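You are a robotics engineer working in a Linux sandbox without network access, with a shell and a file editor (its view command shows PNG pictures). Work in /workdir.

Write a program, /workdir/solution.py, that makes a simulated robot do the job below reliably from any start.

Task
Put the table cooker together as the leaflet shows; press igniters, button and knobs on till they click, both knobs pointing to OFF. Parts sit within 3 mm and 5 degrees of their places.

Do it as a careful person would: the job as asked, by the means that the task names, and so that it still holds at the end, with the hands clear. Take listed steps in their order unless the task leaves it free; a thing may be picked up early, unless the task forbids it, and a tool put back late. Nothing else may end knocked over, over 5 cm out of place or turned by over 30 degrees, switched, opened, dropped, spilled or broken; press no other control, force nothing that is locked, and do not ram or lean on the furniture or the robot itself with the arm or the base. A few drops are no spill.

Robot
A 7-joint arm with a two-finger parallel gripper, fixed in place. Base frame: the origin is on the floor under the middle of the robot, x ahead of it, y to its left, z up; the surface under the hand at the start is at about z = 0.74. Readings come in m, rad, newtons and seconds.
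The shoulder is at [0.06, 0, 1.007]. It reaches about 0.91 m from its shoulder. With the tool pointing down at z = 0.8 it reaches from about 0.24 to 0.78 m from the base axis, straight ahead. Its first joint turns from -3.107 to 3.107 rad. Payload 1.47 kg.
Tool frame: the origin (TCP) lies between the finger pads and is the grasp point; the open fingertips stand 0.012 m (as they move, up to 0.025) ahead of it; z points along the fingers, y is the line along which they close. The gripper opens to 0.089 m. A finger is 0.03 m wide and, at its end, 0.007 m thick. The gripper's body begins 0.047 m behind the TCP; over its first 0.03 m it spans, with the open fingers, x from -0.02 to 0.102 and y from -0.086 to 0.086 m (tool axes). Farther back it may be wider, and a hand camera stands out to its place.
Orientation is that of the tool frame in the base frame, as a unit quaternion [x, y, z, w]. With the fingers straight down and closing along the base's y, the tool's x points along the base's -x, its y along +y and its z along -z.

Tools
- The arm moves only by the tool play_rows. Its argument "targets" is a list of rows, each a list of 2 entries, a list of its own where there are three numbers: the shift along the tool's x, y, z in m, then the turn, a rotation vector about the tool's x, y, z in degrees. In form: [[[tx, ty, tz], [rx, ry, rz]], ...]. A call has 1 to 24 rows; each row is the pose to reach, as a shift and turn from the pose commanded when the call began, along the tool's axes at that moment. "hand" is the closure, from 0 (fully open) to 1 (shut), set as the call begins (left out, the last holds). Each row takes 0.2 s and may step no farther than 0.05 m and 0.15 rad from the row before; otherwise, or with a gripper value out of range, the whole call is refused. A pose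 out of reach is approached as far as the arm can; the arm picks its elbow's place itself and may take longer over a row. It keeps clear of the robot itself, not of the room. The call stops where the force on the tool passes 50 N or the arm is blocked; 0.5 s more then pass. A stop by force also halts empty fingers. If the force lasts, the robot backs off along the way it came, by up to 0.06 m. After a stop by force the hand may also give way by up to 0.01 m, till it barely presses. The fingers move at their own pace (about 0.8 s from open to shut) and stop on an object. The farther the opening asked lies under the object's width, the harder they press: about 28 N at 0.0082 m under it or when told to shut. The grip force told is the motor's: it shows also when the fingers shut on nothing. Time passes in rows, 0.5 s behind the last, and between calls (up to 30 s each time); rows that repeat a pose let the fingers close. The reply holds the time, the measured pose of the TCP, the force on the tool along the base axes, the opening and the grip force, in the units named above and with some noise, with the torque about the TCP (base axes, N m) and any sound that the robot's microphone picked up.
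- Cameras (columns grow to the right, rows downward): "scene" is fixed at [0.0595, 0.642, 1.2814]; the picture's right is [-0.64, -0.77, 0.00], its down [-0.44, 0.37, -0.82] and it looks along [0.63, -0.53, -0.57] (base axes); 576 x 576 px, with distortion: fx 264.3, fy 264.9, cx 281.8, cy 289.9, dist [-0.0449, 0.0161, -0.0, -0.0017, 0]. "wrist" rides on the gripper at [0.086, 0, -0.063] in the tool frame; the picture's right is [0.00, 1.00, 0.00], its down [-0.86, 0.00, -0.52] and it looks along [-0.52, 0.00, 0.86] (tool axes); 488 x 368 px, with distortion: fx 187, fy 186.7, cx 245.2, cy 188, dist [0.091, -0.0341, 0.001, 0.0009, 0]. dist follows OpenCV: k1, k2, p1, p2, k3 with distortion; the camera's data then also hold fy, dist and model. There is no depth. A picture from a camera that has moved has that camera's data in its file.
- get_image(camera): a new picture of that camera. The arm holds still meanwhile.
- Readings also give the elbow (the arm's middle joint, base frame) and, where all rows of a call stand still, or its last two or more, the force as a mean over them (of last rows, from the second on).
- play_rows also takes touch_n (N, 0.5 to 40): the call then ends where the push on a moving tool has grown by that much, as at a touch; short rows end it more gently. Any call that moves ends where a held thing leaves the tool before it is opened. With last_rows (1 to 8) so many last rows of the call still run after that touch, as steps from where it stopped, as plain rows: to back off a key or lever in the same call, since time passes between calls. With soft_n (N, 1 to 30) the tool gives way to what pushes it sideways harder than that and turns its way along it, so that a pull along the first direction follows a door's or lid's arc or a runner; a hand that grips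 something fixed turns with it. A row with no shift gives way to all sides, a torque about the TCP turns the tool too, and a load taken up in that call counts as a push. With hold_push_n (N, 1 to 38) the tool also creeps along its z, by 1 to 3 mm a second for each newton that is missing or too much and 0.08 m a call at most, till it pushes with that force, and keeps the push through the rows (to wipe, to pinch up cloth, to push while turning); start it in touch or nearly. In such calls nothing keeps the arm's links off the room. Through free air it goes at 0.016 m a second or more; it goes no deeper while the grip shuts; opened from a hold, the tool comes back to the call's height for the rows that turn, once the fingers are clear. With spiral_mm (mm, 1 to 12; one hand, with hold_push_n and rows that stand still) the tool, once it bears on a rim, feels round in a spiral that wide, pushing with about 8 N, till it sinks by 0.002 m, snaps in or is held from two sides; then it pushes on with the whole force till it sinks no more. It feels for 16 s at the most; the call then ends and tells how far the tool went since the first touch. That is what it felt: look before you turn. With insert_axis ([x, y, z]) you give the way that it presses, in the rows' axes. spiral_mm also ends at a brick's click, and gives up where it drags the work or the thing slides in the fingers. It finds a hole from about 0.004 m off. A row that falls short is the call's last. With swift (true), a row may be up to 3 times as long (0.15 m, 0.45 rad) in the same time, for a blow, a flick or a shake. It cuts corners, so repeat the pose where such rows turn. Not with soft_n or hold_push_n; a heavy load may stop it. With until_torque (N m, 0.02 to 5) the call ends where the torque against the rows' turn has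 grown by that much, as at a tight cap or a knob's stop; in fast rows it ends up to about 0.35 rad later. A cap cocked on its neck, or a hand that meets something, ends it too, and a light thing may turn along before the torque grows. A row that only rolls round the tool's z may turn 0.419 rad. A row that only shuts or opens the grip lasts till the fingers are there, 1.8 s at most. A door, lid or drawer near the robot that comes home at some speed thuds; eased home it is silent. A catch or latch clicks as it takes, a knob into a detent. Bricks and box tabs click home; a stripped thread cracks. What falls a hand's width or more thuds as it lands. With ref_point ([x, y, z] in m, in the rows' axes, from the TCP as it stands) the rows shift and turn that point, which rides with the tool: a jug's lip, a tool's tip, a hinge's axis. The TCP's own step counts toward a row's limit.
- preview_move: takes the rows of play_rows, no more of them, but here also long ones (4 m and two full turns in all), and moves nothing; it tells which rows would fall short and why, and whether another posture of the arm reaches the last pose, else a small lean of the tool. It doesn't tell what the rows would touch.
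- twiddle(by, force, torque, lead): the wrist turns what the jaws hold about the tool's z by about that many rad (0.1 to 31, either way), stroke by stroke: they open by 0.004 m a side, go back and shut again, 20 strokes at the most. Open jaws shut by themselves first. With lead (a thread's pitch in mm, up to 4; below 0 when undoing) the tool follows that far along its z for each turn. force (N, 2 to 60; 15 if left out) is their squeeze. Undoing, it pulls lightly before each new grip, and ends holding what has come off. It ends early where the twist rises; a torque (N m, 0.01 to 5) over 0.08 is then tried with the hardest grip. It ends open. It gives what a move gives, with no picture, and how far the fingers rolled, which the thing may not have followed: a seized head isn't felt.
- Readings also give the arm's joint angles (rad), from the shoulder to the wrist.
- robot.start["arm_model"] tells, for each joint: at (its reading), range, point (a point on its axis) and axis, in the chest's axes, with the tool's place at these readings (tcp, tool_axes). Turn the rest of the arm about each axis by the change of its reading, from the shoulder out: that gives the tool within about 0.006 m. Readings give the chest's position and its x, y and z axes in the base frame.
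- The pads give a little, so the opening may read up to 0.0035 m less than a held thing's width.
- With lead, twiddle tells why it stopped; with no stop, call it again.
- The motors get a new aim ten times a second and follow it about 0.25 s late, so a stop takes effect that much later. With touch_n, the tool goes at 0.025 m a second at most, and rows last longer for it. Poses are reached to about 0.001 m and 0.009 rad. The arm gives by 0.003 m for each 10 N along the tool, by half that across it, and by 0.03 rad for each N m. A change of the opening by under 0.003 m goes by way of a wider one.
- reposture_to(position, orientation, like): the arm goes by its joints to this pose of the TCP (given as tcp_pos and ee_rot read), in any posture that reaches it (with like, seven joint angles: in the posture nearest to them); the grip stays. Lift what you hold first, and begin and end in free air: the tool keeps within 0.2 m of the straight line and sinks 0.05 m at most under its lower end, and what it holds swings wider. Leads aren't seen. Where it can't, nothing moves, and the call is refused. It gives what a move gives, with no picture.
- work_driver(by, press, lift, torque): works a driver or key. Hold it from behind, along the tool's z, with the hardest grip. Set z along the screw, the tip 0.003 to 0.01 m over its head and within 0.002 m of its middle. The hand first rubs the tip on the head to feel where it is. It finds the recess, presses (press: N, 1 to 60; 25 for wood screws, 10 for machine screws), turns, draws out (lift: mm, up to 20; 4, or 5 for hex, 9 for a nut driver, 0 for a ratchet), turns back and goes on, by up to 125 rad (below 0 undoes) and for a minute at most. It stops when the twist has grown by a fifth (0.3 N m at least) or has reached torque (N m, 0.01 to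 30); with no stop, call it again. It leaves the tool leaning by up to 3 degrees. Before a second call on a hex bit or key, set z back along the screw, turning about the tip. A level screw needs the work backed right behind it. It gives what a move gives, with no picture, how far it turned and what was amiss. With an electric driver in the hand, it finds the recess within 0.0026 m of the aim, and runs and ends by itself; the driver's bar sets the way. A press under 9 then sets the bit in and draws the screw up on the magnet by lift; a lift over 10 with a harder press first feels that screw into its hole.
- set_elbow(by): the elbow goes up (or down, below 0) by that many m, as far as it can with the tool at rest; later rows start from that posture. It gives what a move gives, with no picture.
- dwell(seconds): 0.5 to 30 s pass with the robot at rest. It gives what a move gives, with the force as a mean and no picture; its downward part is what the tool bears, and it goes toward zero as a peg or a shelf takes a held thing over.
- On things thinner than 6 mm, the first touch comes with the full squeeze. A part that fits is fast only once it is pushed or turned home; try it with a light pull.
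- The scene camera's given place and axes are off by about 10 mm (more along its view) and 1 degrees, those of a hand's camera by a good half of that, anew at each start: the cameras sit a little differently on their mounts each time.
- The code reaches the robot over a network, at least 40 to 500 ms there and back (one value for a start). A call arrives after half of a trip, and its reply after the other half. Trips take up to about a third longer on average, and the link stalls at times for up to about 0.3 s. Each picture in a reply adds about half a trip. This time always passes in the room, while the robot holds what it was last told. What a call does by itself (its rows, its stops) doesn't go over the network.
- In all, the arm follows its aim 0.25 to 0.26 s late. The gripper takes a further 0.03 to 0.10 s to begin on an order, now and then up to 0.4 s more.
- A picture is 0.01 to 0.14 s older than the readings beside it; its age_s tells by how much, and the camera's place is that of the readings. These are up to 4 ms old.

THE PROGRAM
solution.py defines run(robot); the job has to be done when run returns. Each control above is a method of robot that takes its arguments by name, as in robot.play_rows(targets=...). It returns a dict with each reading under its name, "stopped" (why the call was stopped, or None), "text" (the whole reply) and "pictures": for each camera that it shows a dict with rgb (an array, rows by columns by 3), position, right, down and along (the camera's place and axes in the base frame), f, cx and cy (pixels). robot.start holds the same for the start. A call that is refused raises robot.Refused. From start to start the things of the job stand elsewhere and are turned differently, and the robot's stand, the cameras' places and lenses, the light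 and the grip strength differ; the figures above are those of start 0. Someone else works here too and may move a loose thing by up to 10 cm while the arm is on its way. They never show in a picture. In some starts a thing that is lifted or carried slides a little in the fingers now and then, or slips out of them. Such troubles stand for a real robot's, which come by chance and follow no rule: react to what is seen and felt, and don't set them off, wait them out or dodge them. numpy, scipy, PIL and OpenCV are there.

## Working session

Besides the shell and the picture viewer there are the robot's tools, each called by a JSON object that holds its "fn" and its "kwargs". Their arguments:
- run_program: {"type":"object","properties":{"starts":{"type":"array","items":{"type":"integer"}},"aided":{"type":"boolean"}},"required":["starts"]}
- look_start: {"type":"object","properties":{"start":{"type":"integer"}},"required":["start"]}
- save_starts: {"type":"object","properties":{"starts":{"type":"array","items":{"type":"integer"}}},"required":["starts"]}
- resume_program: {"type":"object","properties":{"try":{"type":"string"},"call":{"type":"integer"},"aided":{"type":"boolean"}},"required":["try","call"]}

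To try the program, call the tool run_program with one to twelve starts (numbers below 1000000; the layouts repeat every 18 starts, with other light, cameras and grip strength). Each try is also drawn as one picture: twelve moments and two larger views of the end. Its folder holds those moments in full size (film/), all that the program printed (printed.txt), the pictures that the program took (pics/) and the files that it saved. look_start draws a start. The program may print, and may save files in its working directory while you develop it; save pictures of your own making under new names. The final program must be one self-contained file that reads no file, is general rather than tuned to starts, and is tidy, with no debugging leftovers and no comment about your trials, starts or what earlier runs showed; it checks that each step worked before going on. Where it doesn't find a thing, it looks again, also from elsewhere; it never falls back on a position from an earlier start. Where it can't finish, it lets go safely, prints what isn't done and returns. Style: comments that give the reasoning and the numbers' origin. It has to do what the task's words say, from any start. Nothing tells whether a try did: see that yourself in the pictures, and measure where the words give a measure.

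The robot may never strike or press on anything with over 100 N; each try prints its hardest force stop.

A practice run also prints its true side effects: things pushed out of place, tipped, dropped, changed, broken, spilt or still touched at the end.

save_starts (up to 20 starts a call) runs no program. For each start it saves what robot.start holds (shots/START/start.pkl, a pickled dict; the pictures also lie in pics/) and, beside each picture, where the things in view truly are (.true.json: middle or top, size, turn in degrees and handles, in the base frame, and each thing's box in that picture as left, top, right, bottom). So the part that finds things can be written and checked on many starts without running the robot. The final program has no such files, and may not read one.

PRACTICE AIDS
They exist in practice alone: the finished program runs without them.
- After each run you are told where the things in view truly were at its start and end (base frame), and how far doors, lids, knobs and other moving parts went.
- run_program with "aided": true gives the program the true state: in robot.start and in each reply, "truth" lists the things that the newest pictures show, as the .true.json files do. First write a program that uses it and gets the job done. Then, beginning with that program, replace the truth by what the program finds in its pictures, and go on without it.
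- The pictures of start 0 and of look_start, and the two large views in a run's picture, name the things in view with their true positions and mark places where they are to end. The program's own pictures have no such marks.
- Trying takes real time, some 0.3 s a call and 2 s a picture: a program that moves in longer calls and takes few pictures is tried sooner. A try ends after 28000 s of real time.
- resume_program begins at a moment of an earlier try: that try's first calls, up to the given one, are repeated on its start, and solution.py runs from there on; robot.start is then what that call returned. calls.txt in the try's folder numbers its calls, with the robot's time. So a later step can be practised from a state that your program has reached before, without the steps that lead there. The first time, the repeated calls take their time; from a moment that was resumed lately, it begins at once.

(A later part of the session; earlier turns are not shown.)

```bash
cd /workdir/dev; cat src/e_table.py src/f_cooker.py
```

```text
# ------------------------------------------------------------------ the table

@lru_cache(maxsize=None)
def hand_points(millimetres):
    """Points on the hand at this opening: close together on the fingers, farther apart behind them."""
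    shape = gripper_shape(millimetres * MM)
    return np.vstack([solid.surface((5 if solid.high[2] > -0.01 else 12) * MM) for solid in shape.solids])


class Part(Body):
    """A part where it was last seen, with the views that show it there and how well they do."""

    def __init__(self, kind, pose, views=(), score=0.0):
        super().__init__(kind.shape, pose)
        self.kind, self.views, self.score, self.seat, self.inspected = kind, list(views), score, None, False

    @property
    def middle(self):
        return self.pose(self.shape.height / 2 * UP)

    def overlaps(self, other):
        """Two sightings that run well into each other can't both be true."""
        if other.shape.radius < self.shape.radius:
            return other.overlaps(self)
        if self.shape.radius > 0.04:
            return other.clearance(self.pose(self.kind.face)) < 0 or norm(other.pose.p - self.pose.p) < 0.08
        spine = self.pose(np.outer([0.1, 0.5, 0.9], self.shape.height * UP))
        return other.clearance(spine) < 0.7 * self.shape.radius or norm(other.pose.p - self.pose.p) < 0.015


class Table:
    """What is known to stand on the table."""

    def __init__(self):
        self.z, self.cooker, self.leaflet, self.boards, self.parts = TABLE_Z, None, None, [], []
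        self.grey = None   # the bare table's colour in this light
        self.frame = None  # the cooker's pose when it was first seen

    @property
    def fixtures(self):
        return [body for body in (self.cooker, self.leaflet) if body]

    def screens(self, *skip):
        """What may hide a part."""
        return [body for body in self.fixtures + self.parts if body not in skip]

    def clearance(self, points, skip=(), enough=0.03):
        """The least distance from the points to anything here, as far as it is under enough."""
        room = min(points[:, 2].min() - self.z, self.leaflet.clearance(points, enough) if self.leaflet else enough)
        low = points[points[:, 2] < self.z + 0.095 + enough]  # all else stays under the top of a fitted pan support
        if len(low):
            middle, size = (low.min(0) + low.max(0)) / 2, norm(np.ptp(low, axis=0)) / 2 + enough
            for body in [self.cooker, *self.boards, *self.parts]:
                if body not in skip and norm(body.pose.p - middle) < size + body.shape.radius + 0.02:
                    room = min(room, body.clearance(low, max(room, MM)))
        return room

    def rim_room(self, points):
        """How far the points keep within the table's sides and back, where walls may stand.  The table is
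        1.33 m wide and reaches 0.6 m behind the cooker, which stands in the middle of its width."""
        x, y, _ = self.frame.local(points).T
        return min(0.6 - x.max(), 0.665 - np.abs(y).max())

    def resting(self, points, foot):
        """Origins and axes of things with this foot that stand under the points: flat on the table or on
        a board, or tilted with one side on a board's edge."""
        z, axes = np.full(len(points), self.z), np.tile(UP, (len(points), 1))
        for board in self.boards:
            local = board.pose.local(points) * [1, 1, 0]
            outward = (local - np.clip(local, *board.shape.bounds)) @ board.pose.R.T
            gap = norm(outward)
            tilt = np.arctan2(BOARD_HEIGHT, gap + foot) * ((gap > 0) & (gap < foot))
            z += np.where(gap == 0, BOARD_HEIGHT, foot * np.sin(tilt))
            axes += unit(outward) * np.tan(tilt)[:, None]
        return np.column_stack([points[:, :2], z]), unit(axes)

    def heights(self, points, bodies):
        """The height of what lies under each point: the table, a board or one of these bodies."""
        return np.max([np.full(len(points), self.z)]
                      + [body.heights(points) for body in self.boards + bodies if body is not self.leaflet], 0)

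    def likeness(self, shades, colour, light=LIGHT):
        """How well these shades agree with a colour, from 0 to 1, in the light of this range that suits best.
        Nothing is too bright to be white."""
        off = shades - self.grey - colour[0]
        off[..., 0] -= np.clip(off[..., 0], light[0], np.inf if colour is WHITE else light[1])
        return np.exp(-0.5 * ((off / colour[1]) ** 2).sum(-1))

    def light(self, shades):
        """The range of the light in which these shades of the table or a board were seen."""
        off = shades[:, None] - self.grey - GROUNDS
        ground = off[norm(off[..., 1:]) < 0.12, 0]
        return np.clip(np.percentile(ground, (35, 65)), *LIGHT) if len(ground) > 4 else LIGHT


class Mover:
    """Takes the hand, and what it holds, from place to place without touching anything."""

    def __init__(self, arm, table):
        self.arm, self.table = arm, table
        self.held, self.grip = None, None  # the part in the hand, and how it is held

    def room(self, pose, width, skip=(), angles=None):
        """The least gap between the arm at this pose and the things on and around the table."""
        table, hand, links = self.table, pose(hand_points(round(width / MM))), self.arm.links(pose, angles)
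        return min(table.clearance(hand, skip), table.clearance(links, skip, 0.09) - 0.06,
                   table.rim_room(hand), table.rim_room(links) - 0.08,
                   *(norm(self.arm.wrist(pose)[0] - block) - 0.04 for block in self.arm.blocks))

    def free_room(self, pose, angles=None):
        room = self.room(pose, self.arm.width, [self.held], angles)
        if self.held:
            room = min(room, self.table.clearance((pose @ self.grip.part)(self.held.shape.surface), [self.held]))
        return room

    def reaches(self, pose, spare=0.012):
        arm = self.arm
        return (arm.spare_reach(pose) > spare and abs(arm.roll(pose)) < ROLL_LIMIT
                and arm.bend(pose) > BEND_LIMIT and arm.agility(pose) > STIFF)

    def lifted(self, pose, z):
        """The pose at a height of at least z, drawn in as far as the arm's reach then asks."""
        if pose.p[2] >= z:
            return pose
        pose = pose.raised(z - pose.p[2])
        return pose.shifted(1.2 * min(self.arm.spare_stretch(pose) - 5 * MM, 0) * level(self.arm.bearing(pose.p)))

    def ways(self, goal):
        """The corners of ways to the goal, the lowest first: straight, over the top, by way of the cooker's
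        middle, or by way of a place farther out, where the hand can lean over without the wrist flipping."""
        arm, start = self.arm, self.arm.pose
        for z in min(start.p[2], goal.p[2]) + np.array([0, 0.03, 0.06, 0.09, 0.13, 0.18, 0.25]):
            first, last = self.lifted(start, z), self.lifted(goal, z)
            yield first, last, goal
            direct = arm.between(first, last, arm.angles[6])
            middle = np.array([*self.table.cooker.pose.p[:2], max(z, self.table.z + 0.15)])
            yield first, Pose(middle, direct[len(direct) // 2].R), last, goal
            if max(angle_between(pose.axis, -UP) for pose in (start, goal)) > 25 * DEG:
                leaning = max((first, last), key=lambda pose: pose.axis[2])
                out = 0.12 * level(arm.bearing(leaning.p))
                yield first, Pose(leaning.p + out, first.R), Pose(leaning.p + out, last.R), last, goal

    def rows_through(self, corners):
        """The rows through these corners and the joint angles at each, or nothing if the arm can't follow."""
        arm = self.arm
        path, postures = [arm.pose], [arm.angles]
        for corner in corners:
            if apart(corner, path[-1]) > MM or corner is corners[-1]:
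                # The arm lags by a quarter of a second: a repeated row keeps it from cutting the corner.
                rows = arm.between(path[-1], corner, postures[-1][6]) + [corner] * (corner is not corners[-1])
                if not (traced := arm.joints.trace(postures[-1], rows)):
                    return [], []
                path, postures = path + rows, postures + traced
        return path[1:], postures[1:]

    def route(self, goal, most_twist):
        """The first of the ways that is clear; near its ends it may be as tight as these are."""
        arm = self.arm
        start_room, least = self.free_room(arm.pose, arm.angles), min(0, arm.spare_reach(arm.pose) - 2 * MM)
        for corners in self.ways(goal):
            path, postures = self.rows_through(corners)
            if not path or twist(postures[-1]) > most_twist or min(map(arm.spare_reach, path)) < least:
                continue
            ends = (arm.pose, start_room), (goal, max(self.free_room(goal, postures[-1]), 0))
            # Where a joint turns fast, the tool strays from its line.
            margins = 0.015 + 0.07 * np.maximum(np.abs(np.diff([arm.angles, *postures], axis=0)).max(1) - 0.25, 0)
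            for end, room in ends:
                margins = np.minimum(margins, [room - MM + 0.3 * norm(pose.p - end.p) for pose in path])
            if all(self.free_room(pose, angles) > margin for pose, angles, margin in zip(path, postures, margins)):
                return path
        raise NoWay("there is no clear way for the arm")

    def untwist(self):
        """Brings the arm back to a plain posture, which the robot does by a wide swing of its own choosing.
        So it is done 0.25 m or more over the table's near side, as far as the hand can get there.  Returns
        whether the robot found such a swing."""
        arm, bearing = self.arm, self.arm.bearing(self.table.cooker.pose.p)
        for shoulder, elbow in ((-0.5, 2.4), (-0.5, 2.0), (-0.2, 1.7)):
            plain = np.array([bearing, shoulder, 0, elbow, 0, np.pi - shoulder - elbow, 0])
            try:
                arm.follow(self.route(arm.joints.place(plain)[0], np.inf))
            except NoWay:
                arm.shift(self.lifted(arm.pose, self.table.z + 0.3).p - arm.pose.p, 0.02, touch_n=8)
            log("untwist", np.round(arm.angles, 1))
            with suppress(NoWay):
                arm.reposture(plain)
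                log("untwisted", np.round(arm.angles, 1))
                return True
        return False

    def travel(self, goal, **options):
        """The arm is untwisted if it finds no way otherwise, and with an empty hand already as a precaution.
        A way may twist it by 1.9 rad, or a little more than it is, unless there is no help for that."""
        arm = self.arm
        arm.raise_elbow()
        if not self.held and (abs(arm.angles[2]) > 1.1 or abs(arm.angles[4]) > 1.6):
            self.untwist()
        try:
            path = self.route(goal, max(1.9, twist(arm.angles) + 0.3))
        except NoWay:
            if twist(arm.angles) < 0.5:
                raise
            path = self.route(goal, 1.9 if self.untwist() else np.inf)
        arm.follow(path, **options)

    def viewpoints(self, target, distance, slant, side):
        """Poses from which the hand camera sees the target past the fingers, the best first.  The line of
        sight should slant so much from the vertical, with the camera turned by side from straight outward."""
        camera, bearing, options = self.arm.mount.camera.p, self.arm.bearing(target), []
        for swing, lean, inward in itertools.product(np.array([0, 30, -30, 60, -60, 90, -90, 120, -120]) * DEG,
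                                                     np.array([0, 15, 30, 45, 58]) * DEG,
                                                     np.array([5, 18, 31]) * DEG):
            # The picture spans from 13 degrees outside the tool's axis to the fingertips, 45 degrees inside.
            R = hand_down(bearing + swing, -lean * level(bearing + swing + np.pi / 2))
            pose = Pose(target - R @ (distance * np.array([-np.sin(inward), 0, np.cos(inward)]) + camera), R)
            cost = abs(abs(lean - inward) - slant) + 0.2 * lean + 0.3 * abs(inward - 25 * DEG)
            options.append((cost + (0.4 if side else 0.15) * abs(swing - side), pose))
        for _, pose in sorted(options, key=lambda option: option[0]):
            if self.reaches(pose) and self.free_room(pose) > 0.02 and self.in_sight(target, pose):
                yield pose

    def in_sight(self, target, pose):
        return not any(body.hides(target[None], pose(self.arm.mount.camera.p))[0] for body in self.table.fixtures)

    def look_at(self, target, distance, slant=0.0, side=0.0):
        """A picture of the target from about this distance, or None if the arm can't take one."""
        for farther in (0, 0.05, 0.1):
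            for pose in itertools.islice(self.viewpoints(target, distance + farther, slant, side), 3):
                with suppress(NoWay):
                    self.travel(pose)
                    return self.arm.look()
        return None

    def close_ups(self, target, distance):
        """Pictures of the target from both sides, which tell its height, and from above."""
        ways = np.array([(30, 60), (10, 0), (30, -60)]) * DEG
        return [view for view in (self.look_at(target, distance, *way) for way in ways) if view]


# ------------------------------------------------ finding the cooker and the leaflet

def mean_at(views, points, image, screens=()):
    """The mean of image(view), stretched from -1 to 1, over the views that show each point; 0 where none does."""
    total = count = 0
    for view in views:
        seen = view.sees(points, screens)
        total, count = total + seen * (2 * sample(image(view), view.project(points)) - 1), count + seen
    return total / np.maximum(count, 1)


def red_at(views, points):
    return mean_at(views, points, lambda view: view.redness)


PATCH_GAP = 6 * MM
FLAT = (0.01, 0.01, 1e-5, 1e-5, 1e-5, 0.05)  # the spreads of a pose that lies flat at a known height


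def spot_patch(values, shape, yaws, holes=lambda x, y: False):
    """For each yaw, how well the values on the ground grid fit (up to 1) a patch of the shape's size."""
    half = np.abs(shape.bounds[0][:2])
    for yaw in yaws:
        local = grid(0.24, 0.24, PATCH_GAP) @ spin(yaw)[:, :2]
        inside = (np.abs(local) < half).all(2) & ~np.array(holes(local[..., 0] / MM, local[..., 1] / MM))
        rest = (np.abs(local) < half + 0.025).all(2) & ~inside
        template = (inside / inside.sum() - rest / rest.sum()) / 2
        yield yaw, cv2.filter2D(values.astype(np.float32), -1, template, borderType=cv2.BORDER_CONSTANT)


def spot_cooker(views, z):
    """The cooker's rough pose, from the red of its top plate, and how well that fits (up to 1)."""
    ground, best = grid(0.9, 0.9, PATCH_GAP) + z * UP, (-1, None)
    for yaw, scores in spot_patch(red_at(views, ground), COOKER, np.arange(0, 360, 3) * DEG,
                                  lambda x, y: np.hypot(x - WELL_X, abs(y) - WELL_Y) < 47):
        scores[ground @ level(yaw) < 0] = -1  # its knobs face whoever is to work at it
        if scores.max() > best[0]:
            best = scores.max(), Pose(ground.reshape(-1, 3)[scores.argmax()], spin(yaw))
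    return best[::-1]


def cooker_in(view, rough):
    """The cooker's pose as one uncalibrated view shows it.  The camera's place is least sure along its
    view, so distances up to 30 mm either way are tried."""
    shifts, turns, toward = grid(0.03, 0.03, 1.5 * MM), turns_about(UP, 4.5, 1.5), unit(view.camera.p - rough.p)
    matches = [best_match(COOKER, rough.shifted(by * toward), [view], shifts, turns)
               for by in spread(-0.03, 0.03, 6 * MM)]
    fits = [fit_pose(COOKER, pose, [view], [0.01] * 3 + [0.03] * 3, (5, 3, 2, 1.5))
            for pose, _ in sorted(matches, key=lambda match: -match[1])[:3]]
    return max(fits, key=lambda fit: fit[1][0, 0])[0]


def calibrate(mount, views, rough):
    """Finds the hand camera's true place on the tool, together with the cooker's pose, from views of the
    cooker with the hand turned and leaned in several ways.  Returns that pose, or None if a view doesn't fit."""
    mount.match_readings(views)
    corners, outlines = COOKER.points[::20], []
    for view in views:
        view.update()
        outlines.append(view.project(cooker_in(view, rough)(corners)))

    def model(x, view):
        return rough.varied(np.array([*x[:3], 0, 0, x[3]])), view.tool @ mount.reported.varied(x[4:])

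    spreads = np.array([0.05, 0.05, 0.01, 0.1] + [0.01] * 3 + [0.02] * 3)

    def misfit(x):
        gaps = [(view.lens((model(x, view)[1].inverse() @ model(x, view)[0])(corners)) - pixels)[view.within(pixels)]
                for view, pixels in zip(views, outlines)]
        return np.concatenate([np.vstack(gaps).ravel(), x / spreads])

    first = least_squares(misfit, np.zeros(10), x_scale=spreads, loss="cauchy", f_scale=2).x
    x, shares = fit_edges(COOKER, views, lambda x, view: model(first + x, view), spreads, (3, 2, 1.5, 1, 1))
    if shares[:, 0].min() < 0.45:
        return None
    pose, mount.error, scatter = model(first + x, views[0])[0], (first + x)[4:], []
    for view in views:
        view.update()
        points, tangents, _ = seen_edges(COOKER, pose, view, ())
        offsets, good = find_edges(view, *image_normals(view, view.camera.inverse() @ pose, points, tangents), 2)
        scatter += list(np.abs(offsets[good]))
    mount.slack = np.clip(2 * np.percentile(scatter, 80), SLACK, 1.1)  # a blurred picture's edges scatter more
    return pose


def spot_leaflet(views, cooker):
    """The leaflet's rough pose behind the cooker, by its red drawings and the paper between them, or None."""
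    paper = [(s, h) for s in (100, 0, -100) for h in (174, 262)] + [(0, 130), (0, 218)]
    red, white = (np.array([(0, s + aside, h) for s, h in spots for aside in (-12, 12)]) @ LEAFLET_LEAN.T * MM
                  for spots in (DRAWINGS, paper))
    feet, best = cooker(grid(0.11, 0.16, 0.01).reshape(-1, 1, 3) + [0.24, 0, -COOKER_HEIGHT]), (0.25, None)
    for yaw in np.arange(-18, 19, 3) * DEG:
        R = spin(yaw) @ cooker.R
        scores = red_at(views, feet + red @ R.T).mean(1) - red_at(views, feet + white @ R.T).mean(1)
        if scores.max() > best[0]:
            best = scores.max(), Pose(feet[scores.argmax(), 0], R)
    return best[1]


def fit_leaflet(views, table):
    screens = [table.cooker]
    pose = best_match(LEAFLET, table.leaflet.pose, views, grid(0.03, 0.03, 2 * MM), turns_about(UP, 6, 1), screens)[0]
    table.leaflet.pose = fit_pose(LEAFLET, pose, views, FLAT, (3, 2, 1.5), screens)[0]


def table_grey(views, table):
    """The bare table's shades: the median of the least coloured third of what lies around the cooker."""
    ground = table.cooker.pose(grid(0.22, 0.5, 0.01) - COOKER_HEIGHT * UP)
    shades = np.vstack([sample(view.shades, view.project(ground))[view.sees(ground, table.fixtures) > 0]
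                        for view in views])
    return np.median(shades[np.argsort(norm(shades[:, 1:]))[:len(shades) // 3]], 0)


def find_boards(views, table):
    """The green and the yellow board, as far as they are there."""
    ground = table.cooker.pose(grid(0.42, 0.66, PATCH_GAP) + (BOARD_HEIGHT - COOKER_HEIGHT) * UP)
    for colour in BOARD_COLOURS:
        values = mean_at(views, ground, lambda view: table.likeness(view.shades, colour, (0, 0)).astype(np.float32),
                         table.fixtures)
        yaw, scores = max(spot_patch(values, BOARD, np.arange(0, 180, 2) * DEG), key=lambda s: s[1].max())
        if scores.max() > 0.2:
            pose = Pose(ground.reshape(-1, 3)[scores.argmax()] - BOARD_HEIGHT * UP, spin(yaw) @ table.cooker.pose.R)
            pose = best_match(BOARD, pose, views, grid(0.012, 0.012, MM), turns_about(UP, 2, 0.5), table.fixtures)[0]
            yield Body(BOARD, fit_pose(BOARD, pose, views, FLAT, (2, 1.5, 1), table.fixtures)[0])
```

```bash
cd /workdir/dev; cat src/g_parts.py src/h_grips.py
```

```text
# ------------------------------------------------------------ finding the parts

PLAUSIBLE, SURE = 0.27, 0.45  # a true part scores from 0.35 up, shadows and the table's rim mostly under 0.25


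def best_views(views, point, screens, count):
    """The views that show the point nearest and most from above."""
    def nearness(view):
        return unit(view.camera.p - point)[2] / norm(view.camera.p - point)

    views = sorted(views, key=nearness, reverse=True)[:count + 3]
    merits = np.array([nearness(view) * view.sees(point + grid(0.012, 0.012, 0.024), screens).mean() for view in views])
    return [views[i] for i in np.argsort(-merits)[:count] if merits[i] > 0.45 * merits.max()]


def colour_match(kind, pose, views, table, screens):
    """How much of the part's face has the right colour, from 0 to 1; highlights may spoil half of it.
    The table around the part tells how deep a shadow lies on it."""
    around = pose(kind.shape.height / 2 * UP) + (kind.shape.radius + 7 * MM) * level(ALL_ROUND)
    around[:, 2] = table.heights(around, []) + MM
    matches = []
    for view in views:
        own, ground = (sample(view.shades, view.project(points))[view.sees(points, hiding) > 0] for points, hiding
                       in ((kind.coloured(pose), screens), (around, [*screens, Body(kind.shape, pose)])))
        matches += list(table.likeness(own, kind.colour, table.light(ground)))
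    return np.percentile(matches, 65) if matches else 0.0


def fallen_poses(kind, area, table, screens):
    """For each attitude in which a fallen part may rest, its origins and axes when it is let down on the
    points of the area's grid.  It stays tilted only on uneven ground; elsewhere the origin is not a number."""
    gap = norm(area[1, 0] - area[0, 0])
    rim = int(np.hypot(kind.shape.radius, kind.shape.height) / gap) + 1
    wider = np.pad(area, ((rim, rim), (rim, rim), (0, 0)), "reflect", reflect_type="odd")
    ground = table.heights(wider.reshape(-1, 3), screens).reshape(wider.shape[:2])
    size = 2 * int(kind.shape.radius / gap) + 3
    even = (ndimage.maximum_filter(ground, size) == ndimage.minimum_filter(ground, size))[rim:-rim, rim:-rim]
    steps = np.array([area[1, 0] - area[0, 0], area[0, 1] - area[0, 0]]).T / gap ** 2
    middle = kind.shape.height / 2 * UP
    for tilt, count in [(0, 1), (9, 6), (18, 10), (28, 12)] + [(42, 16), (58, 20), (74, 20), (90, 24)] * kind.small:
        for yaw in np.arange(count) * 2 * np.pi / count:
            R = turn(tilt * DEG * level(yaw))
            # A disc on its edge may be wedged in a gap that the grid is too coarse for, so it counts as thinner.
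            squeeze = [1, 1, 0.4 if kind.disc and tilt > 60 else 1]
            points, z = (kind.round_shape.surface - middle) * squeeze @ R.T, np.zeros(area.shape[:2])
            for (i, j), low in zip(np.round(points @ steps).astype(int) + rim, points[:, 2]):
                z = np.maximum(z, ground[i:i + z.shape[0], j:j + z.shape[1]] - low)
            z[even & (tilt % 90 > 0)] = np.nan
            origins = np.column_stack([area.reshape(-1, 3)[:, :2], z.ravel()]) - R @ middle
            yield origins, np.tile(R[:, 2], (len(origins), 1))


def edge_map(kind, origins, axes, tiles, table):
    """How well the edges fit a part of this kind at each of these origins and axes.  Within a tile,
    those with nearly the same axis and height share one outline."""
    scores = np.zeros(len(origins))
    keys = np.round(np.column_stack([axes[:, :2] / 0.09, (origins[:, 2] - table.z) / 0.03])) @ [1, 100, 10000]
    for members, views in tiles:
        for key in np.unique(keys[members][np.isfinite(keys[members])]):
            group = members[keys[members] == key]
            R = align(UP, axes[group].mean(0))
            face = origins[group, None] + kind.coloured(Pose(R=R))[::len(kind.face) // 4]
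            shades = np.hstack([sample(view.shades, view.project(face)) for view in views[:2]])  # one may glare
            group = group[table.likeness(shades, kind.colour).max(1) > 0.12]
            if len(group):
                pose = Pose(origins[group].mean(0), R)
                match, seen = np.sum([edge_scores(kind.round_shape, pose, view, origins[group] - pose.p, (), 50)
                                      for view in views], 0)
                scores[group] = match / (seen + 0.4)
    return scores


def rests_flat(kind, pose, table, screens):
    """Whether the ground under the part's middle is the highest under it, and it rests on that ground.
    A pan support needs even ground under all of its feet."""
    middle = pose(kind.shape.height / 2 * UP)
    inner, outer = (table.heights(middle + r * level(ALL_ROUND), screens)
                    for r in (0.35 * kind.foot, kind.foot + 2 * MM))
    lowest = pose(kind.shape.surface)[:, 2].min()
    return ((outer if kind is SUPPORT else inner).min() > max(inner.max(), outer.max()) - 0.1 * MM
            and abs(lowest - inner.max()) < 2.5 * MM and abs(wrap(pose.tilt, np.pi / 2)) < 3 * DEG)


def laid_flat(kind, pose, table, screens):
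    """A lying part's pose, made level and let down to the ground under its middle."""
    middle = pose(kind.shape.height / 2 * UP)
    middle[2] = table.heights(middle[None], screens)[0] + kind.shape.radius
    R = align(pose.axis, level(heading(pose.axis))) @ pose.R
    return Pose(middle - kind.shape.height / 2 * R[:, 2], R)


def fit_part(kind, pose, views, table, screens):
    """The part with its pose refined.  Its score tells how well the edges and the colour agree."""
    def refine(pose, flat):
        sway = 0.002 if flat or kind is IGNITER and not pose.lying else min(0.12, 3 * MM / kind.foot)
        spreads = [0.004, 0.004, 0.0002 if flat else 0.002, sway, sway, 0.1 if kind.period or pose.lying else 1e-5]
        return fit_pose(kind.shape, pose, views, spreads, (3, 2, 1.5, 1), screens)

    def evidence(pose, shares):
        """How many more edge points fit than by chance, in the mean view."""
        return np.mean([len(seen_edges(kind.shape, pose, view, screens)[0]) for view in views] * (shares[:, 0] - 0.3))

    pose, shares = refine(pose, rests_flat(kind, pose, table, screens))
    if kind is KNOB and mark_contrast(pose, views) < 0:
        pose = Pose(pose.p, pose.R @ spin(np.pi))
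    if pose.lying:
        flat = False
        if abs(pose.tilt - np.pi / 2) < 20 * DEG:
            # An igniter's axis is only 5 mm over the ground, and pictures may tell its height no better.
            level_fit = refine(laid_flat(kind, pose, table, screens), True)
            flat = level_fit[1][:, 0].mean() > shares[:, 0].mean() - (0.2 if kind is IGNITER else 0.05)
            pose, shares = level_fit if flat else (pose, shares)
        # A round part's outline is much the same from both ends; its marks tell which is the top.
        other = refine(Pose(pose((kind.barrel.z0 + kind.barrel.z1) * UP), pose.R @ turn([np.pi, 0, 0])), flat)
        if (groove_contrast(pose, views) if kind is IGNITER else port_contrast(kind, pose, views) if kind in CROWNS
                else evidence(pose, shares) + 4 - evidence(*other)) < 0:
            pose, shares = other
    share = shares[:, 0] @ shares[:, 1] / (shares[:, 1].sum() + 0.2)
    return Part(kind, pose, views, share * colour_match(kind, pose, views, table, screens) ** 0.5)


def line_contrast(line, aside, views):
    """How much brighter a line of points shows than its neighbours to both sides, summed over the views."""
    total = 0.0
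    for view in views:
        middle, left, right = (sample(view.shades, view.project(line + k * aside))[:, 0].mean() for k in (0, 1, -1))
        total += (middle - (left + right) / 2) * view.sees(line).min()
    return total


def mark_contrast(pose, views):
    """How much better a white line shows on the half of the knob's bar along its x than on the other."""
    line = np.linspace([4, 0, 20.6], [12, 0, 20.6], 9) * MM
    return sum(half * line_contrast(pose(line * [half, 1, 1]), 3.5 * MM * pose.R[:, 1], views) for half in SIDES)


def groove_contrast(pose, views):
    """How much better the dark groove round a lying igniter shows 11.2 mm from its foot than as far from its top."""
    total = 0.0
    for view in views:
        across = unit(np.cross(pose.axis, view.camera.p - pose.p))
        arc = 5.1 * MM * level(spread(-0.5, 0.5, 0.25))[:, :2] @ [np.cross(across, pose.axis), across]
        for sign, z in ((-1, 11.2), (1, 6.6)):
            total += sign * line_contrast(pose(z * MM * UP) + arc, 2 * MM * pose.axis, [view])
    return total


def port_contrast(kind, pose, views):
    """How much rougher a flame crown's rim shows near its top, where the ports are cut, than near its foot."""
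    total = 0.0
    for view in views:
        arc = kind.barrel.r1 * level(heading(pose.local(view.camera.p)) + spread(-0.7, 0.7, 0.04))
        for sign, z in ((1, 9.3), (-1, 2.6)):
            shades = sample(view.shades, view.project(pose(arc + z * MM * UP)))[:, 0]
            total += sign * np.abs(shades - ndimage.gaussian_filter1d(shades, 2)).mean() * view.sees(pose(arc)).min()
    return total


def perched(part, screens):
    """Whether it would lie on top of a small loose part, from where it would have slid off."""
    return any(isinstance(other, Part) and other.kind.small and not other.seat and other.score > SURE
               and norm((part.middle - other.middle)[:2]) < other.shape.radius for other in screens)


def sightings(kinds, views, table, area, screens, spare=3, fallen=False):
    """Likely parts of these kinds on the area's grid, the best first.  None of them run into each other.
    They stand on the table or on a board; if fallen, they may lie on anything and in any way."""
    points = area.reshape(-1, 3)
    vacant = np.arange(len(points))
    if not fallen:
        vacant = vacant[np.all([body.shape.distance(body.pose.local(points)) > 0.003 for body in table.fixtures], 0)]
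    tops = np.column_stack([points[:, :2], table.heights(points, [table.cooker]) + 0.015])
    keys = np.floor(points[vacant, :2] / 0.06) @ [1, 100]
    tiles = [vacant[keys == key] for key in np.unique(keys)]
    tiles = [(members, best_views(views, tops[members].mean(0), table.fixtures, 2 + fallen)) for members in tiles]
    found = []
    for kind in kinds:
        peaks = []
        for origins, axes in fallen_poses(kind, area, table, screens) if fallen else [table.resting(points, kind.foot)]:
            scores = edge_map(kind, origins, axes, [tile for tile in tiles if tile[1]], table)
            best = (scores == ndimage.maximum_filter(scores.reshape(area.shape[:2]), 7).ravel()) & (scores > 0.12)
            peaks += zip(scores[best], origins[best], axes[best])
        # The kinds come by size.  What clearly is a larger part is not searched for smaller ones.
        taken = screens + [part for part in found if part.score > 0.4 and part.shape.radius > 1.5 * kind.shape.radius]
        hopefuls = []
        for score, origin, axis in sorted(peaks, key=lambda peak: -peak[0]):
            part = Part(kind, Pose(origin, align(UP, axis)))
            if len(hopefuls) == (40 if fallen else 20):
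                break
            if not (perched(part, screens) if fallen else any(map(part.overlaps, taken))):
                part.views = best_views(views, part.middle, table.fixtures, 4)
                if part.views:
                    part.score = score * colour_match(kind, part.pose, part.views, table, screens) ** 0.5
                    hopefuls.append(part)
        for part in sorted(hopefuls, key=lambda part: -part.score)[:kind.count + spare]:
            if not fallen:  # more views than a tile's two place it better
                part.pose = best_match(kind.round_shape, part.pose, part.views, grid(5 * MM, 5 * MM, MM))[0]
            if kind.period:
                turns = turns_about(part.pose.axis, kind.period / 2 / DEG, 4 if kind is SUPPORT else 12)
                part.pose = best_match(kind.shape, part.pose, part.views, grid(2 * MM, 2 * MM, MM), turns, screens)[0]
            found.append(fit_part(kind, part.pose, part.views, table, screens))
    chosen = []
    for part in sorted(found, key=lambda part: -part.score):
        if part.score > PLAUSIBLE and not any(part.overlaps(other) for other in ([] if fallen else screens) + chosen):
            chosen.append(part)
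    return chosen


# ------------------------------------------------------------- choosing a grip

HALF_FINGER, LEAST_PAD = 0.015, 2.5 * MM      # a spot lies at least so far within the pads
APPROACH_GAP, RELEASE_GAP = 5.5 * MM, 3 * MM  # between each open pad and the part
HOVER = 0.055                                 # from here the camera sees the part in the middle of its picture
TIGHT, ROOMY = 1.1 * MM, 4 * MM               # the hand is placed to about 1 mm
HALT_DROPS = 0, 1.5 * MM                      # a part that falls no farther stays upright
LEANS = np.array([0, 10, -10, 20, -20, 30, -30, 40, -40, 48, -48, 56, -56, 64, -64]) * DEG


class Grip:
    """The tool's pose on a part (tool, in the part's frame), with the spot that the pads close on.
    The grips of one family differ only by a turn that leaves the part looking the same."""

    def __init__(self, tool, spot, width, cost=0.0, family=None, gap=APPROACH_GAP):
        self.tool, self.spot, self.width, self.cost, self.family = tool, spot, width, cost, family or self
        self.part, self.ready = tool.inverse(), self.opening(gap)
        self.margin = TIGHT if gap == APPROACH_GAP else 0  # a last resort goes by touch

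    def opening(self, gap):
        return min(self.width + 2 * gap, OPEN)

    def slid(self, x):
        """This grip after the part has shifted by x[:3] and turned about the spot by x[3:], in tool axes."""
        spot = Pose(self.part(self.spot))
        return Grip((spot.varied(x) @ spot.inverse() @ self.part).inverse(), self.spot, self.width)


def pad_depth(lean, aside, depth):
    """How far behind the fingers' end a spot lies that is by aside off their middle, toward their lower
    corner, and by depth over that corner."""
    return (depth - (HALF_FINGER - aside) * abs(np.sin(lean))) / np.cos(lean)


def pinch_pose(spot, closing, lean, aside, on_pad, width):
    """The tool that closes on the spot along the heading closing, leaned about that line."""
    R = hand_down(closing + np.pi / 2, lean * level(closing + np.pi))
    return Pose(spot - R @ [aside * np.sign(lean), 0, fingertip(width) - on_pad], R)


def standing_grips(part):
    for pinch, lean in itertools.product(part.kind.pinches, LEANS):
        aside = min(0.02 * abs(np.sin(lean)), 9 * MM)
        for closing, (rank, depth), flip in itertools.product(pinch.headings, enumerate(pinch.depths),
                                                              (0, np.pi) if pinch.spot[:2].any() else (0,)):
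            spot, on_pad = spin(closing) @ pinch.spot, pad_depth(lean, aside, depth)
            if on_pad >= LEAST_PAD:
                family = pinch, lean, depth, flip, closing if part.kind is KNOB else 0
                yield Grip(pinch_pose(spot, closing + flip, lean, aside, on_pad, pinch.width), spot, pinch.width,
                           pinch.cost + 1.2 * abs(lean) + 0.1 * rank, family)


def lying_grips(part):
    """Grips across a part that lies on its side, with the fingers' corners at least 1.4 mm over the ground."""
    barrel, along = part.kind.barrel, heading(part.pose.axis)
    for lean, side, aside, up in itertools.product(LEANS, SIDES, np.array([-8, 0, 8, 12.3]) * MM, (0.79, 0.65, 0.48)):
        spot = (barrel.z0 + up * (barrel.z1 - barrel.z0)) * UP
        on_pad = min(pad_depth(lean, aside, barrel.r1 - 1.4 * MM), 7 * MM)
        if on_pad >= LEAST_PAD and (lean or not aside):
            tool = pinch_pose(part.pose(spot), along + side * np.pi / 2, lean, aside, on_pad, 2 * barrel.r1)
            yield Grip(part.pose.inverse() @ tool, spot, 2 * barrel.r1, 0.5 * abs(lean) + 20 * abs(aside) + 1.4 * up)


def end_grips(part):
    """Grips on the top and the foot of a tipped part: a disc by its upper edge, any other on its axis."""
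    kind, barrel, highest = part.kind, part.kind.barrel, heading(part.pose.R[2])
    low, high, off = (barrel.z0, barrel.z1, barrel.r1 - 4 * MM) if kind.disc else (0, kind.shape.height, 0)
    for side, swing, on_pad in itertools.product(SIDES, LEANS[:9], (5 * MM, 3 * MM)):
        out = level(highest + swing)
        spot, R = off * out + (low + high) / 2 * UP, np.column_stack([np.cross(side * UP, -out), side * UP, -out])
        yield Grip(Pose(spot + (fingertip(high - low) - on_pad) * out, R), spot, high - low,
                   0.5 * abs(swing) - 50 * on_pad + (0.3 if kind.disc else 2.5))


def usual_grips(part):
    yield from lying_grips(part) if part.pose.lying else standing_grips(part)
    if part.pose.lying or part.kind.disc and part.pose.tilt > 35 * DEG:
        yield from end_grips(part)


def cramped_grips(part):
    """The usual grips with the fingers barely open, and with the part near either side of the pads."""
    for grip, shift in itertools.product(usual_grips(part), np.array([0, 4, -4, 8, -8, 12, -12]) * MM):
        tool, family = grip.tool @ Pose([shift, 0, 0]), (grip.family, shift)
        if abs(tool.local(grip.spot)[0]) <= HALF_FINGER - LEAST_PAD:
            for gap, cost in ((3 * MM, 0), (MM, 0.5)):
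                yield Grip(tool, grip.spot, grip.width, grip.cost + cost + 20 * abs(shift), family, gap)


def rising(tool):
    """The way up that keeps a part between the pads."""
    return unit(UP - tool.R[:, 1] * tool.R[2, 1])


class Plan:
    """A grip and where it takes the part: to goal, or by drop over it if the fingers have no room there."""

    def __init__(self, grip, goal, drop):
        self.grip, self.goal, self.drop = grip, goal, drop


class Planner:
    def __init__(self, mover):
        self.mover, self.arm, self.table = mover, mover.arm, mover.table

    def posture_cost(self, tool):
        """The camera is best kept off the robot's side, where the last joint runs out, and the arm well
        away from its full stretch and from singular postures, which a strong lean leads through."""
        lean = angle_between(tool.axis, -UP)
        if lean > 66 * DEG or not (self.mover.reaches(tool) and self.mover.reaches(tool.raised(HOVER))):
            return np.inf
        roll, spare, agility = abs(self.arm.roll(tool)), self.arm.spare_reach(tool), self.arm.agility(tool)
        return (0.04 * roll + 0.7 * max(roll - 2.2, 0) + 0.2 * lean + 1.5 * max(lean - 50 * DEG, 0)
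                + 12 * max(0.03 - spare, 0) + 13 * max(2 * STIFF - agility, 0))

    def least_room(self, tool, widths, part):
        room = np.inf
        for width in widths:
            room = min(room, self.mover.room(tool, width, [part])) if room >= 0 else room
        return room

    def pick_cost(self, part, grip):
        """What the lack of room costs, around the hand at the part and on its way down, and the lack of sight."""
        tool = part.pose @ grip.tool
        room = self.least_room(tool, (grip.ready, grip.width), part)
        if room < grip.margin:
            return np.inf
        fingers = tool(hand_points(round(grip.ready / MM)))
        if any(part.clearance(fingers + height * rising(tool)) < grip.margin for height in (0, 0.006)):
            return np.inf
        for height, needed in zip((0.008, 0.025, HOVER), (TIGHT, ROOMY, 2 * ROOMY) if grip.margin else (0, 0, ROOMY)):
            if self.mover.room(tool.shifted(height * rising(tool)), grip.ready, [part]) < needed:
                return np.inf
        blind = not self.mover.in_sight(part.pose.p + 5 * MM * UP, tool.shifted(HOVER * rising(tool)))
        return 0.1 * max(ROOMY - room, 0) / MM + 0.4 * blind + (room < TIGHT)

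    def best_place(self, part, grip, goals, drops):
        """The cost of the best of the goals for this grip, the tool's pose there and the least drop that
        leaves the fingers room."""
        widths, best, compared = (grip.opening(RELEASE_GAP), grip.width), (np.inf, None, 0), 0
        tools = [goal @ grip.tool for goal in goals]
        for posture, tool in sorted(zip(map(self.posture_cost, tools), tools), key=lambda option: option[0]):
            if posture >= best[0] - 0.03 or compared > 6:
                break
            if (self.least_room(tool.raised(drops[-1]), widths, part) >= TIGHT
                    and self.mover.room(tool.raised(HOVER), widths[0], [part]) > 2 * ROOMY):
                rooms = ((self.least_room(tool.raised(drop), widths, part), drop) for drop in drops)
                room, drop = next(option for option in rooms if option[0] >= TIGHT)
                cost, compared = posture + 0.05 * (drop + max(ROOMY - room, 0)) / MM, compared + 1
                if cost < best[0]:
                    best = cost, tool, drop
        return best

    def ranked(self, part, grips, avoid):
        """The grips that the arm can reach, each with a first cost, the cheapest first.  Grips like those to
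        avoid cost more."""
        options = []
        for grip in grips:
            tool = part.pose @ grip.tool
            tried = sum(angle_between(tool.R[:, 0], other.R[:, 0]) < 20 * DEG for other in avoid)
            options.append((grip.cost + self.posture_cost(tool) + 0.5 * tried, grip))
        return sorted((option for option in options if option[0] < np.inf), key=lambda option: option[0])

    def plan(self, part, options, pick_cost, goals, drops):
        """The cheapest of the options that takes the part to one of the goals, or None.  The search ends
        where no further grip can do clearly better."""
        places, best = {}, (np.inf, None)
        for cost, grip in options:
            least = min([place[0] for place in places.values()], default=0)
            if cost + (least if best[1] else 0) >= best[0] - 0.05:
                break
            if cost + places.get(grip.family, [0])[0] < best[0]:
                cost += pick_cost(part, grip)
                if cost < best[0]:
                    if grip.family not in places:
                        places[grip.family] = self.best_place(part, grip, goals, drops)
                    more, tool, drop = places[grip.family]
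                    if cost + more < best[0]:
                        best = cost + more, Plan(grip, tool @ grip.part, drop)
        return best[1]

    def targets(self, part, seat):
        """Where a part may be taken, the better places first: the goals, the drops and whether that is its seat.
        A lying part is first stood up and measured anew."""
        if not part.pose.lying:
            # A part that is let go early must already be 3 mm deep in its hole.
            drops = [0] if seat.clicks else spread(0, min(seat.entry - 3 * MM, 8 * MM), MM)
            yield [self.table.cooker.pose @ Pose(seat.pose.p, spin(yaw)) for yaw in seat.yaws], drops, True
        for goals in self.halts(part):
            yield goals, HALT_DROPS, False

    def free_spots(self, part, count, reach=0.45):
        """Flat, empty places on the boards or beside the cooker, about so far from the shoulder."""
        points = self.table.cooker.pose(grid(0.15, 0.42, 0.02).reshape(-1, 3) - [0.02, 0, COOKER_HEIGHT])
        origins, axes = self.table.resting(points, part.shape.radius + 0.015)
        rims = np.min([self.table.resting(points + 0.03 * level(a), MM)[0][:, 2] for a in QUARTERS], 0)
        spots = []
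        for origin in origins[(axes[:, 2] > 0.9999) & (rims > origins[:, 2] - MM)]:
            room = min(body.clearance(origin[None] + 0.01 * UP, 0.2) for body in self.table.screens(part))
            if room > part.shape.radius + 0.012:
                spots.append((abs(norm((origin - self.arm.shoulder)[:2]) - reach) - 2 * min(room, 0.11), origin))
        chosen = []
        for _, origin in sorted(spots, key=lambda spot: spot[0]):
            if len(chosen) < count and all(norm(origin - other) > 0.05 for other in chosen):
                chosen.append(origin)
        return chosen

    def ledges(self, part):
        """Places along the sides of the cooker's top, where the corner of a leaning finger can hang over."""
        spots = [self.table.cooker.pose(np.array([x, side * (0.164 - part.kind.foot), 0]))
                 for x in (-0.08, -0.05) for side in SIDES]
        return [spot for spot in spots if self.table.clearance(spot[None] + 0.025 * UP, [part]) > 0.02]

    def halts(self, part):
        """Sets of poses on free places, the better ones first: upright; so steep that the part still falls on its
        foot; or on its side with its top toward the robot, so that a hand that leans outward can stand it up."""
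        shape, along = part.shape, heading(part.pose.axis)

        def resting(spot, tilt, yaw):
            R = spin(yaw - along) @ align(part.pose.axis, turn(tilt * level(along + np.pi / 2)) @ UP) @ part.pose.R
            lowest = min(tube.z0 * np.cos(tilt) - tube.r1 * np.sin(tilt) for tube in part.kind.round_shape.solids)
            return Pose(spot - lowest * UP - shape.height / 2 * R[:, 2] * [1, 1, 0], R)

        spots = self.free_spots(part, 4) + (self.ledges(part) if part.pose.lying else [])
        yield [resting(spot, 0, yaw) for spot in spots for yaw in ALL_ROUND[::2]]
        steep = 0.72 * np.arctan2(shape.radius, shape.height / 2)  # at the full angle it would balance on its rim
        if part.pose.tilt > 35 * DEG and part.kind is not IGNITER:
            yield [resting(spot, steep, yaw) for spot in spots[:4] for yaw in ALL_ROUND[::2]]
        if part.pose.lying:  # the leaning hand's wrist needs room, so these places lie farther out
            goals = [resting(spot, np.pi / 2, self.arm.bearing(spot) + np.pi + yaw)
                     for spot in self.free_spots(part, 8, 0.6) for yaw in np.array([0, 40, -40]) * DEG]
            yield [goal for goal in goals if self.can_stand_up(Part(part.kind, goal))] or goals

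    def can_stand_up(self, part):
        """Whether a lying part can be gripped from within 35 degrees of its top."""
        return any(angle_between(grip.tool.axis, -UP) < 35 * DEG and self.posture_cost(part.pose @ grip.tool) < 1
                   and self.pick_cost(part, grip) < 1 for grip in lying_grips(part))

    def plan_move(self, part, seat, avoid):
        """The next move for a part, and whether that takes it to its seat.  Where the leaflet leaves no
        room at all, the hand may brush the outer 12 or 24 mm of the light sheet, which then slides a little."""
        leaflet = self.table.leaflet
        halves = (210, 198, 186) if leaflet and leaflet.clearance(part.middle[None], 0.1) < 0.1 else (210,)
        for grips, half in itertools.product((usual_grips, cramped_grips), halves):
            if leaflet:
                leaflet.shape = leaflet_shape(half)
            options, pick_cost = self.ranked(part, grips(part), avoid), lru_cache(maxsize=None)(self.pick_cost)
            for goals, drops, direct in self.targets(part, seat):
                if plan := self.plan(part, options, pick_cost, goals, drops):
                    return plan, direct
        raise Hopeless(f"there is no room to grip the {part.kind.name}")

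    def plan_put_away(self, part, grip):
        """A free place for a part that is held in this way, or None."""
        for goals in self.halts(part):
            _, tool, drop = self.best_place(part, grip, goals, spread(0, 6 * MM, 2 * MM))
            if tool:
                return Plan(grip, tool @ grip.part, drop)
        return None
```

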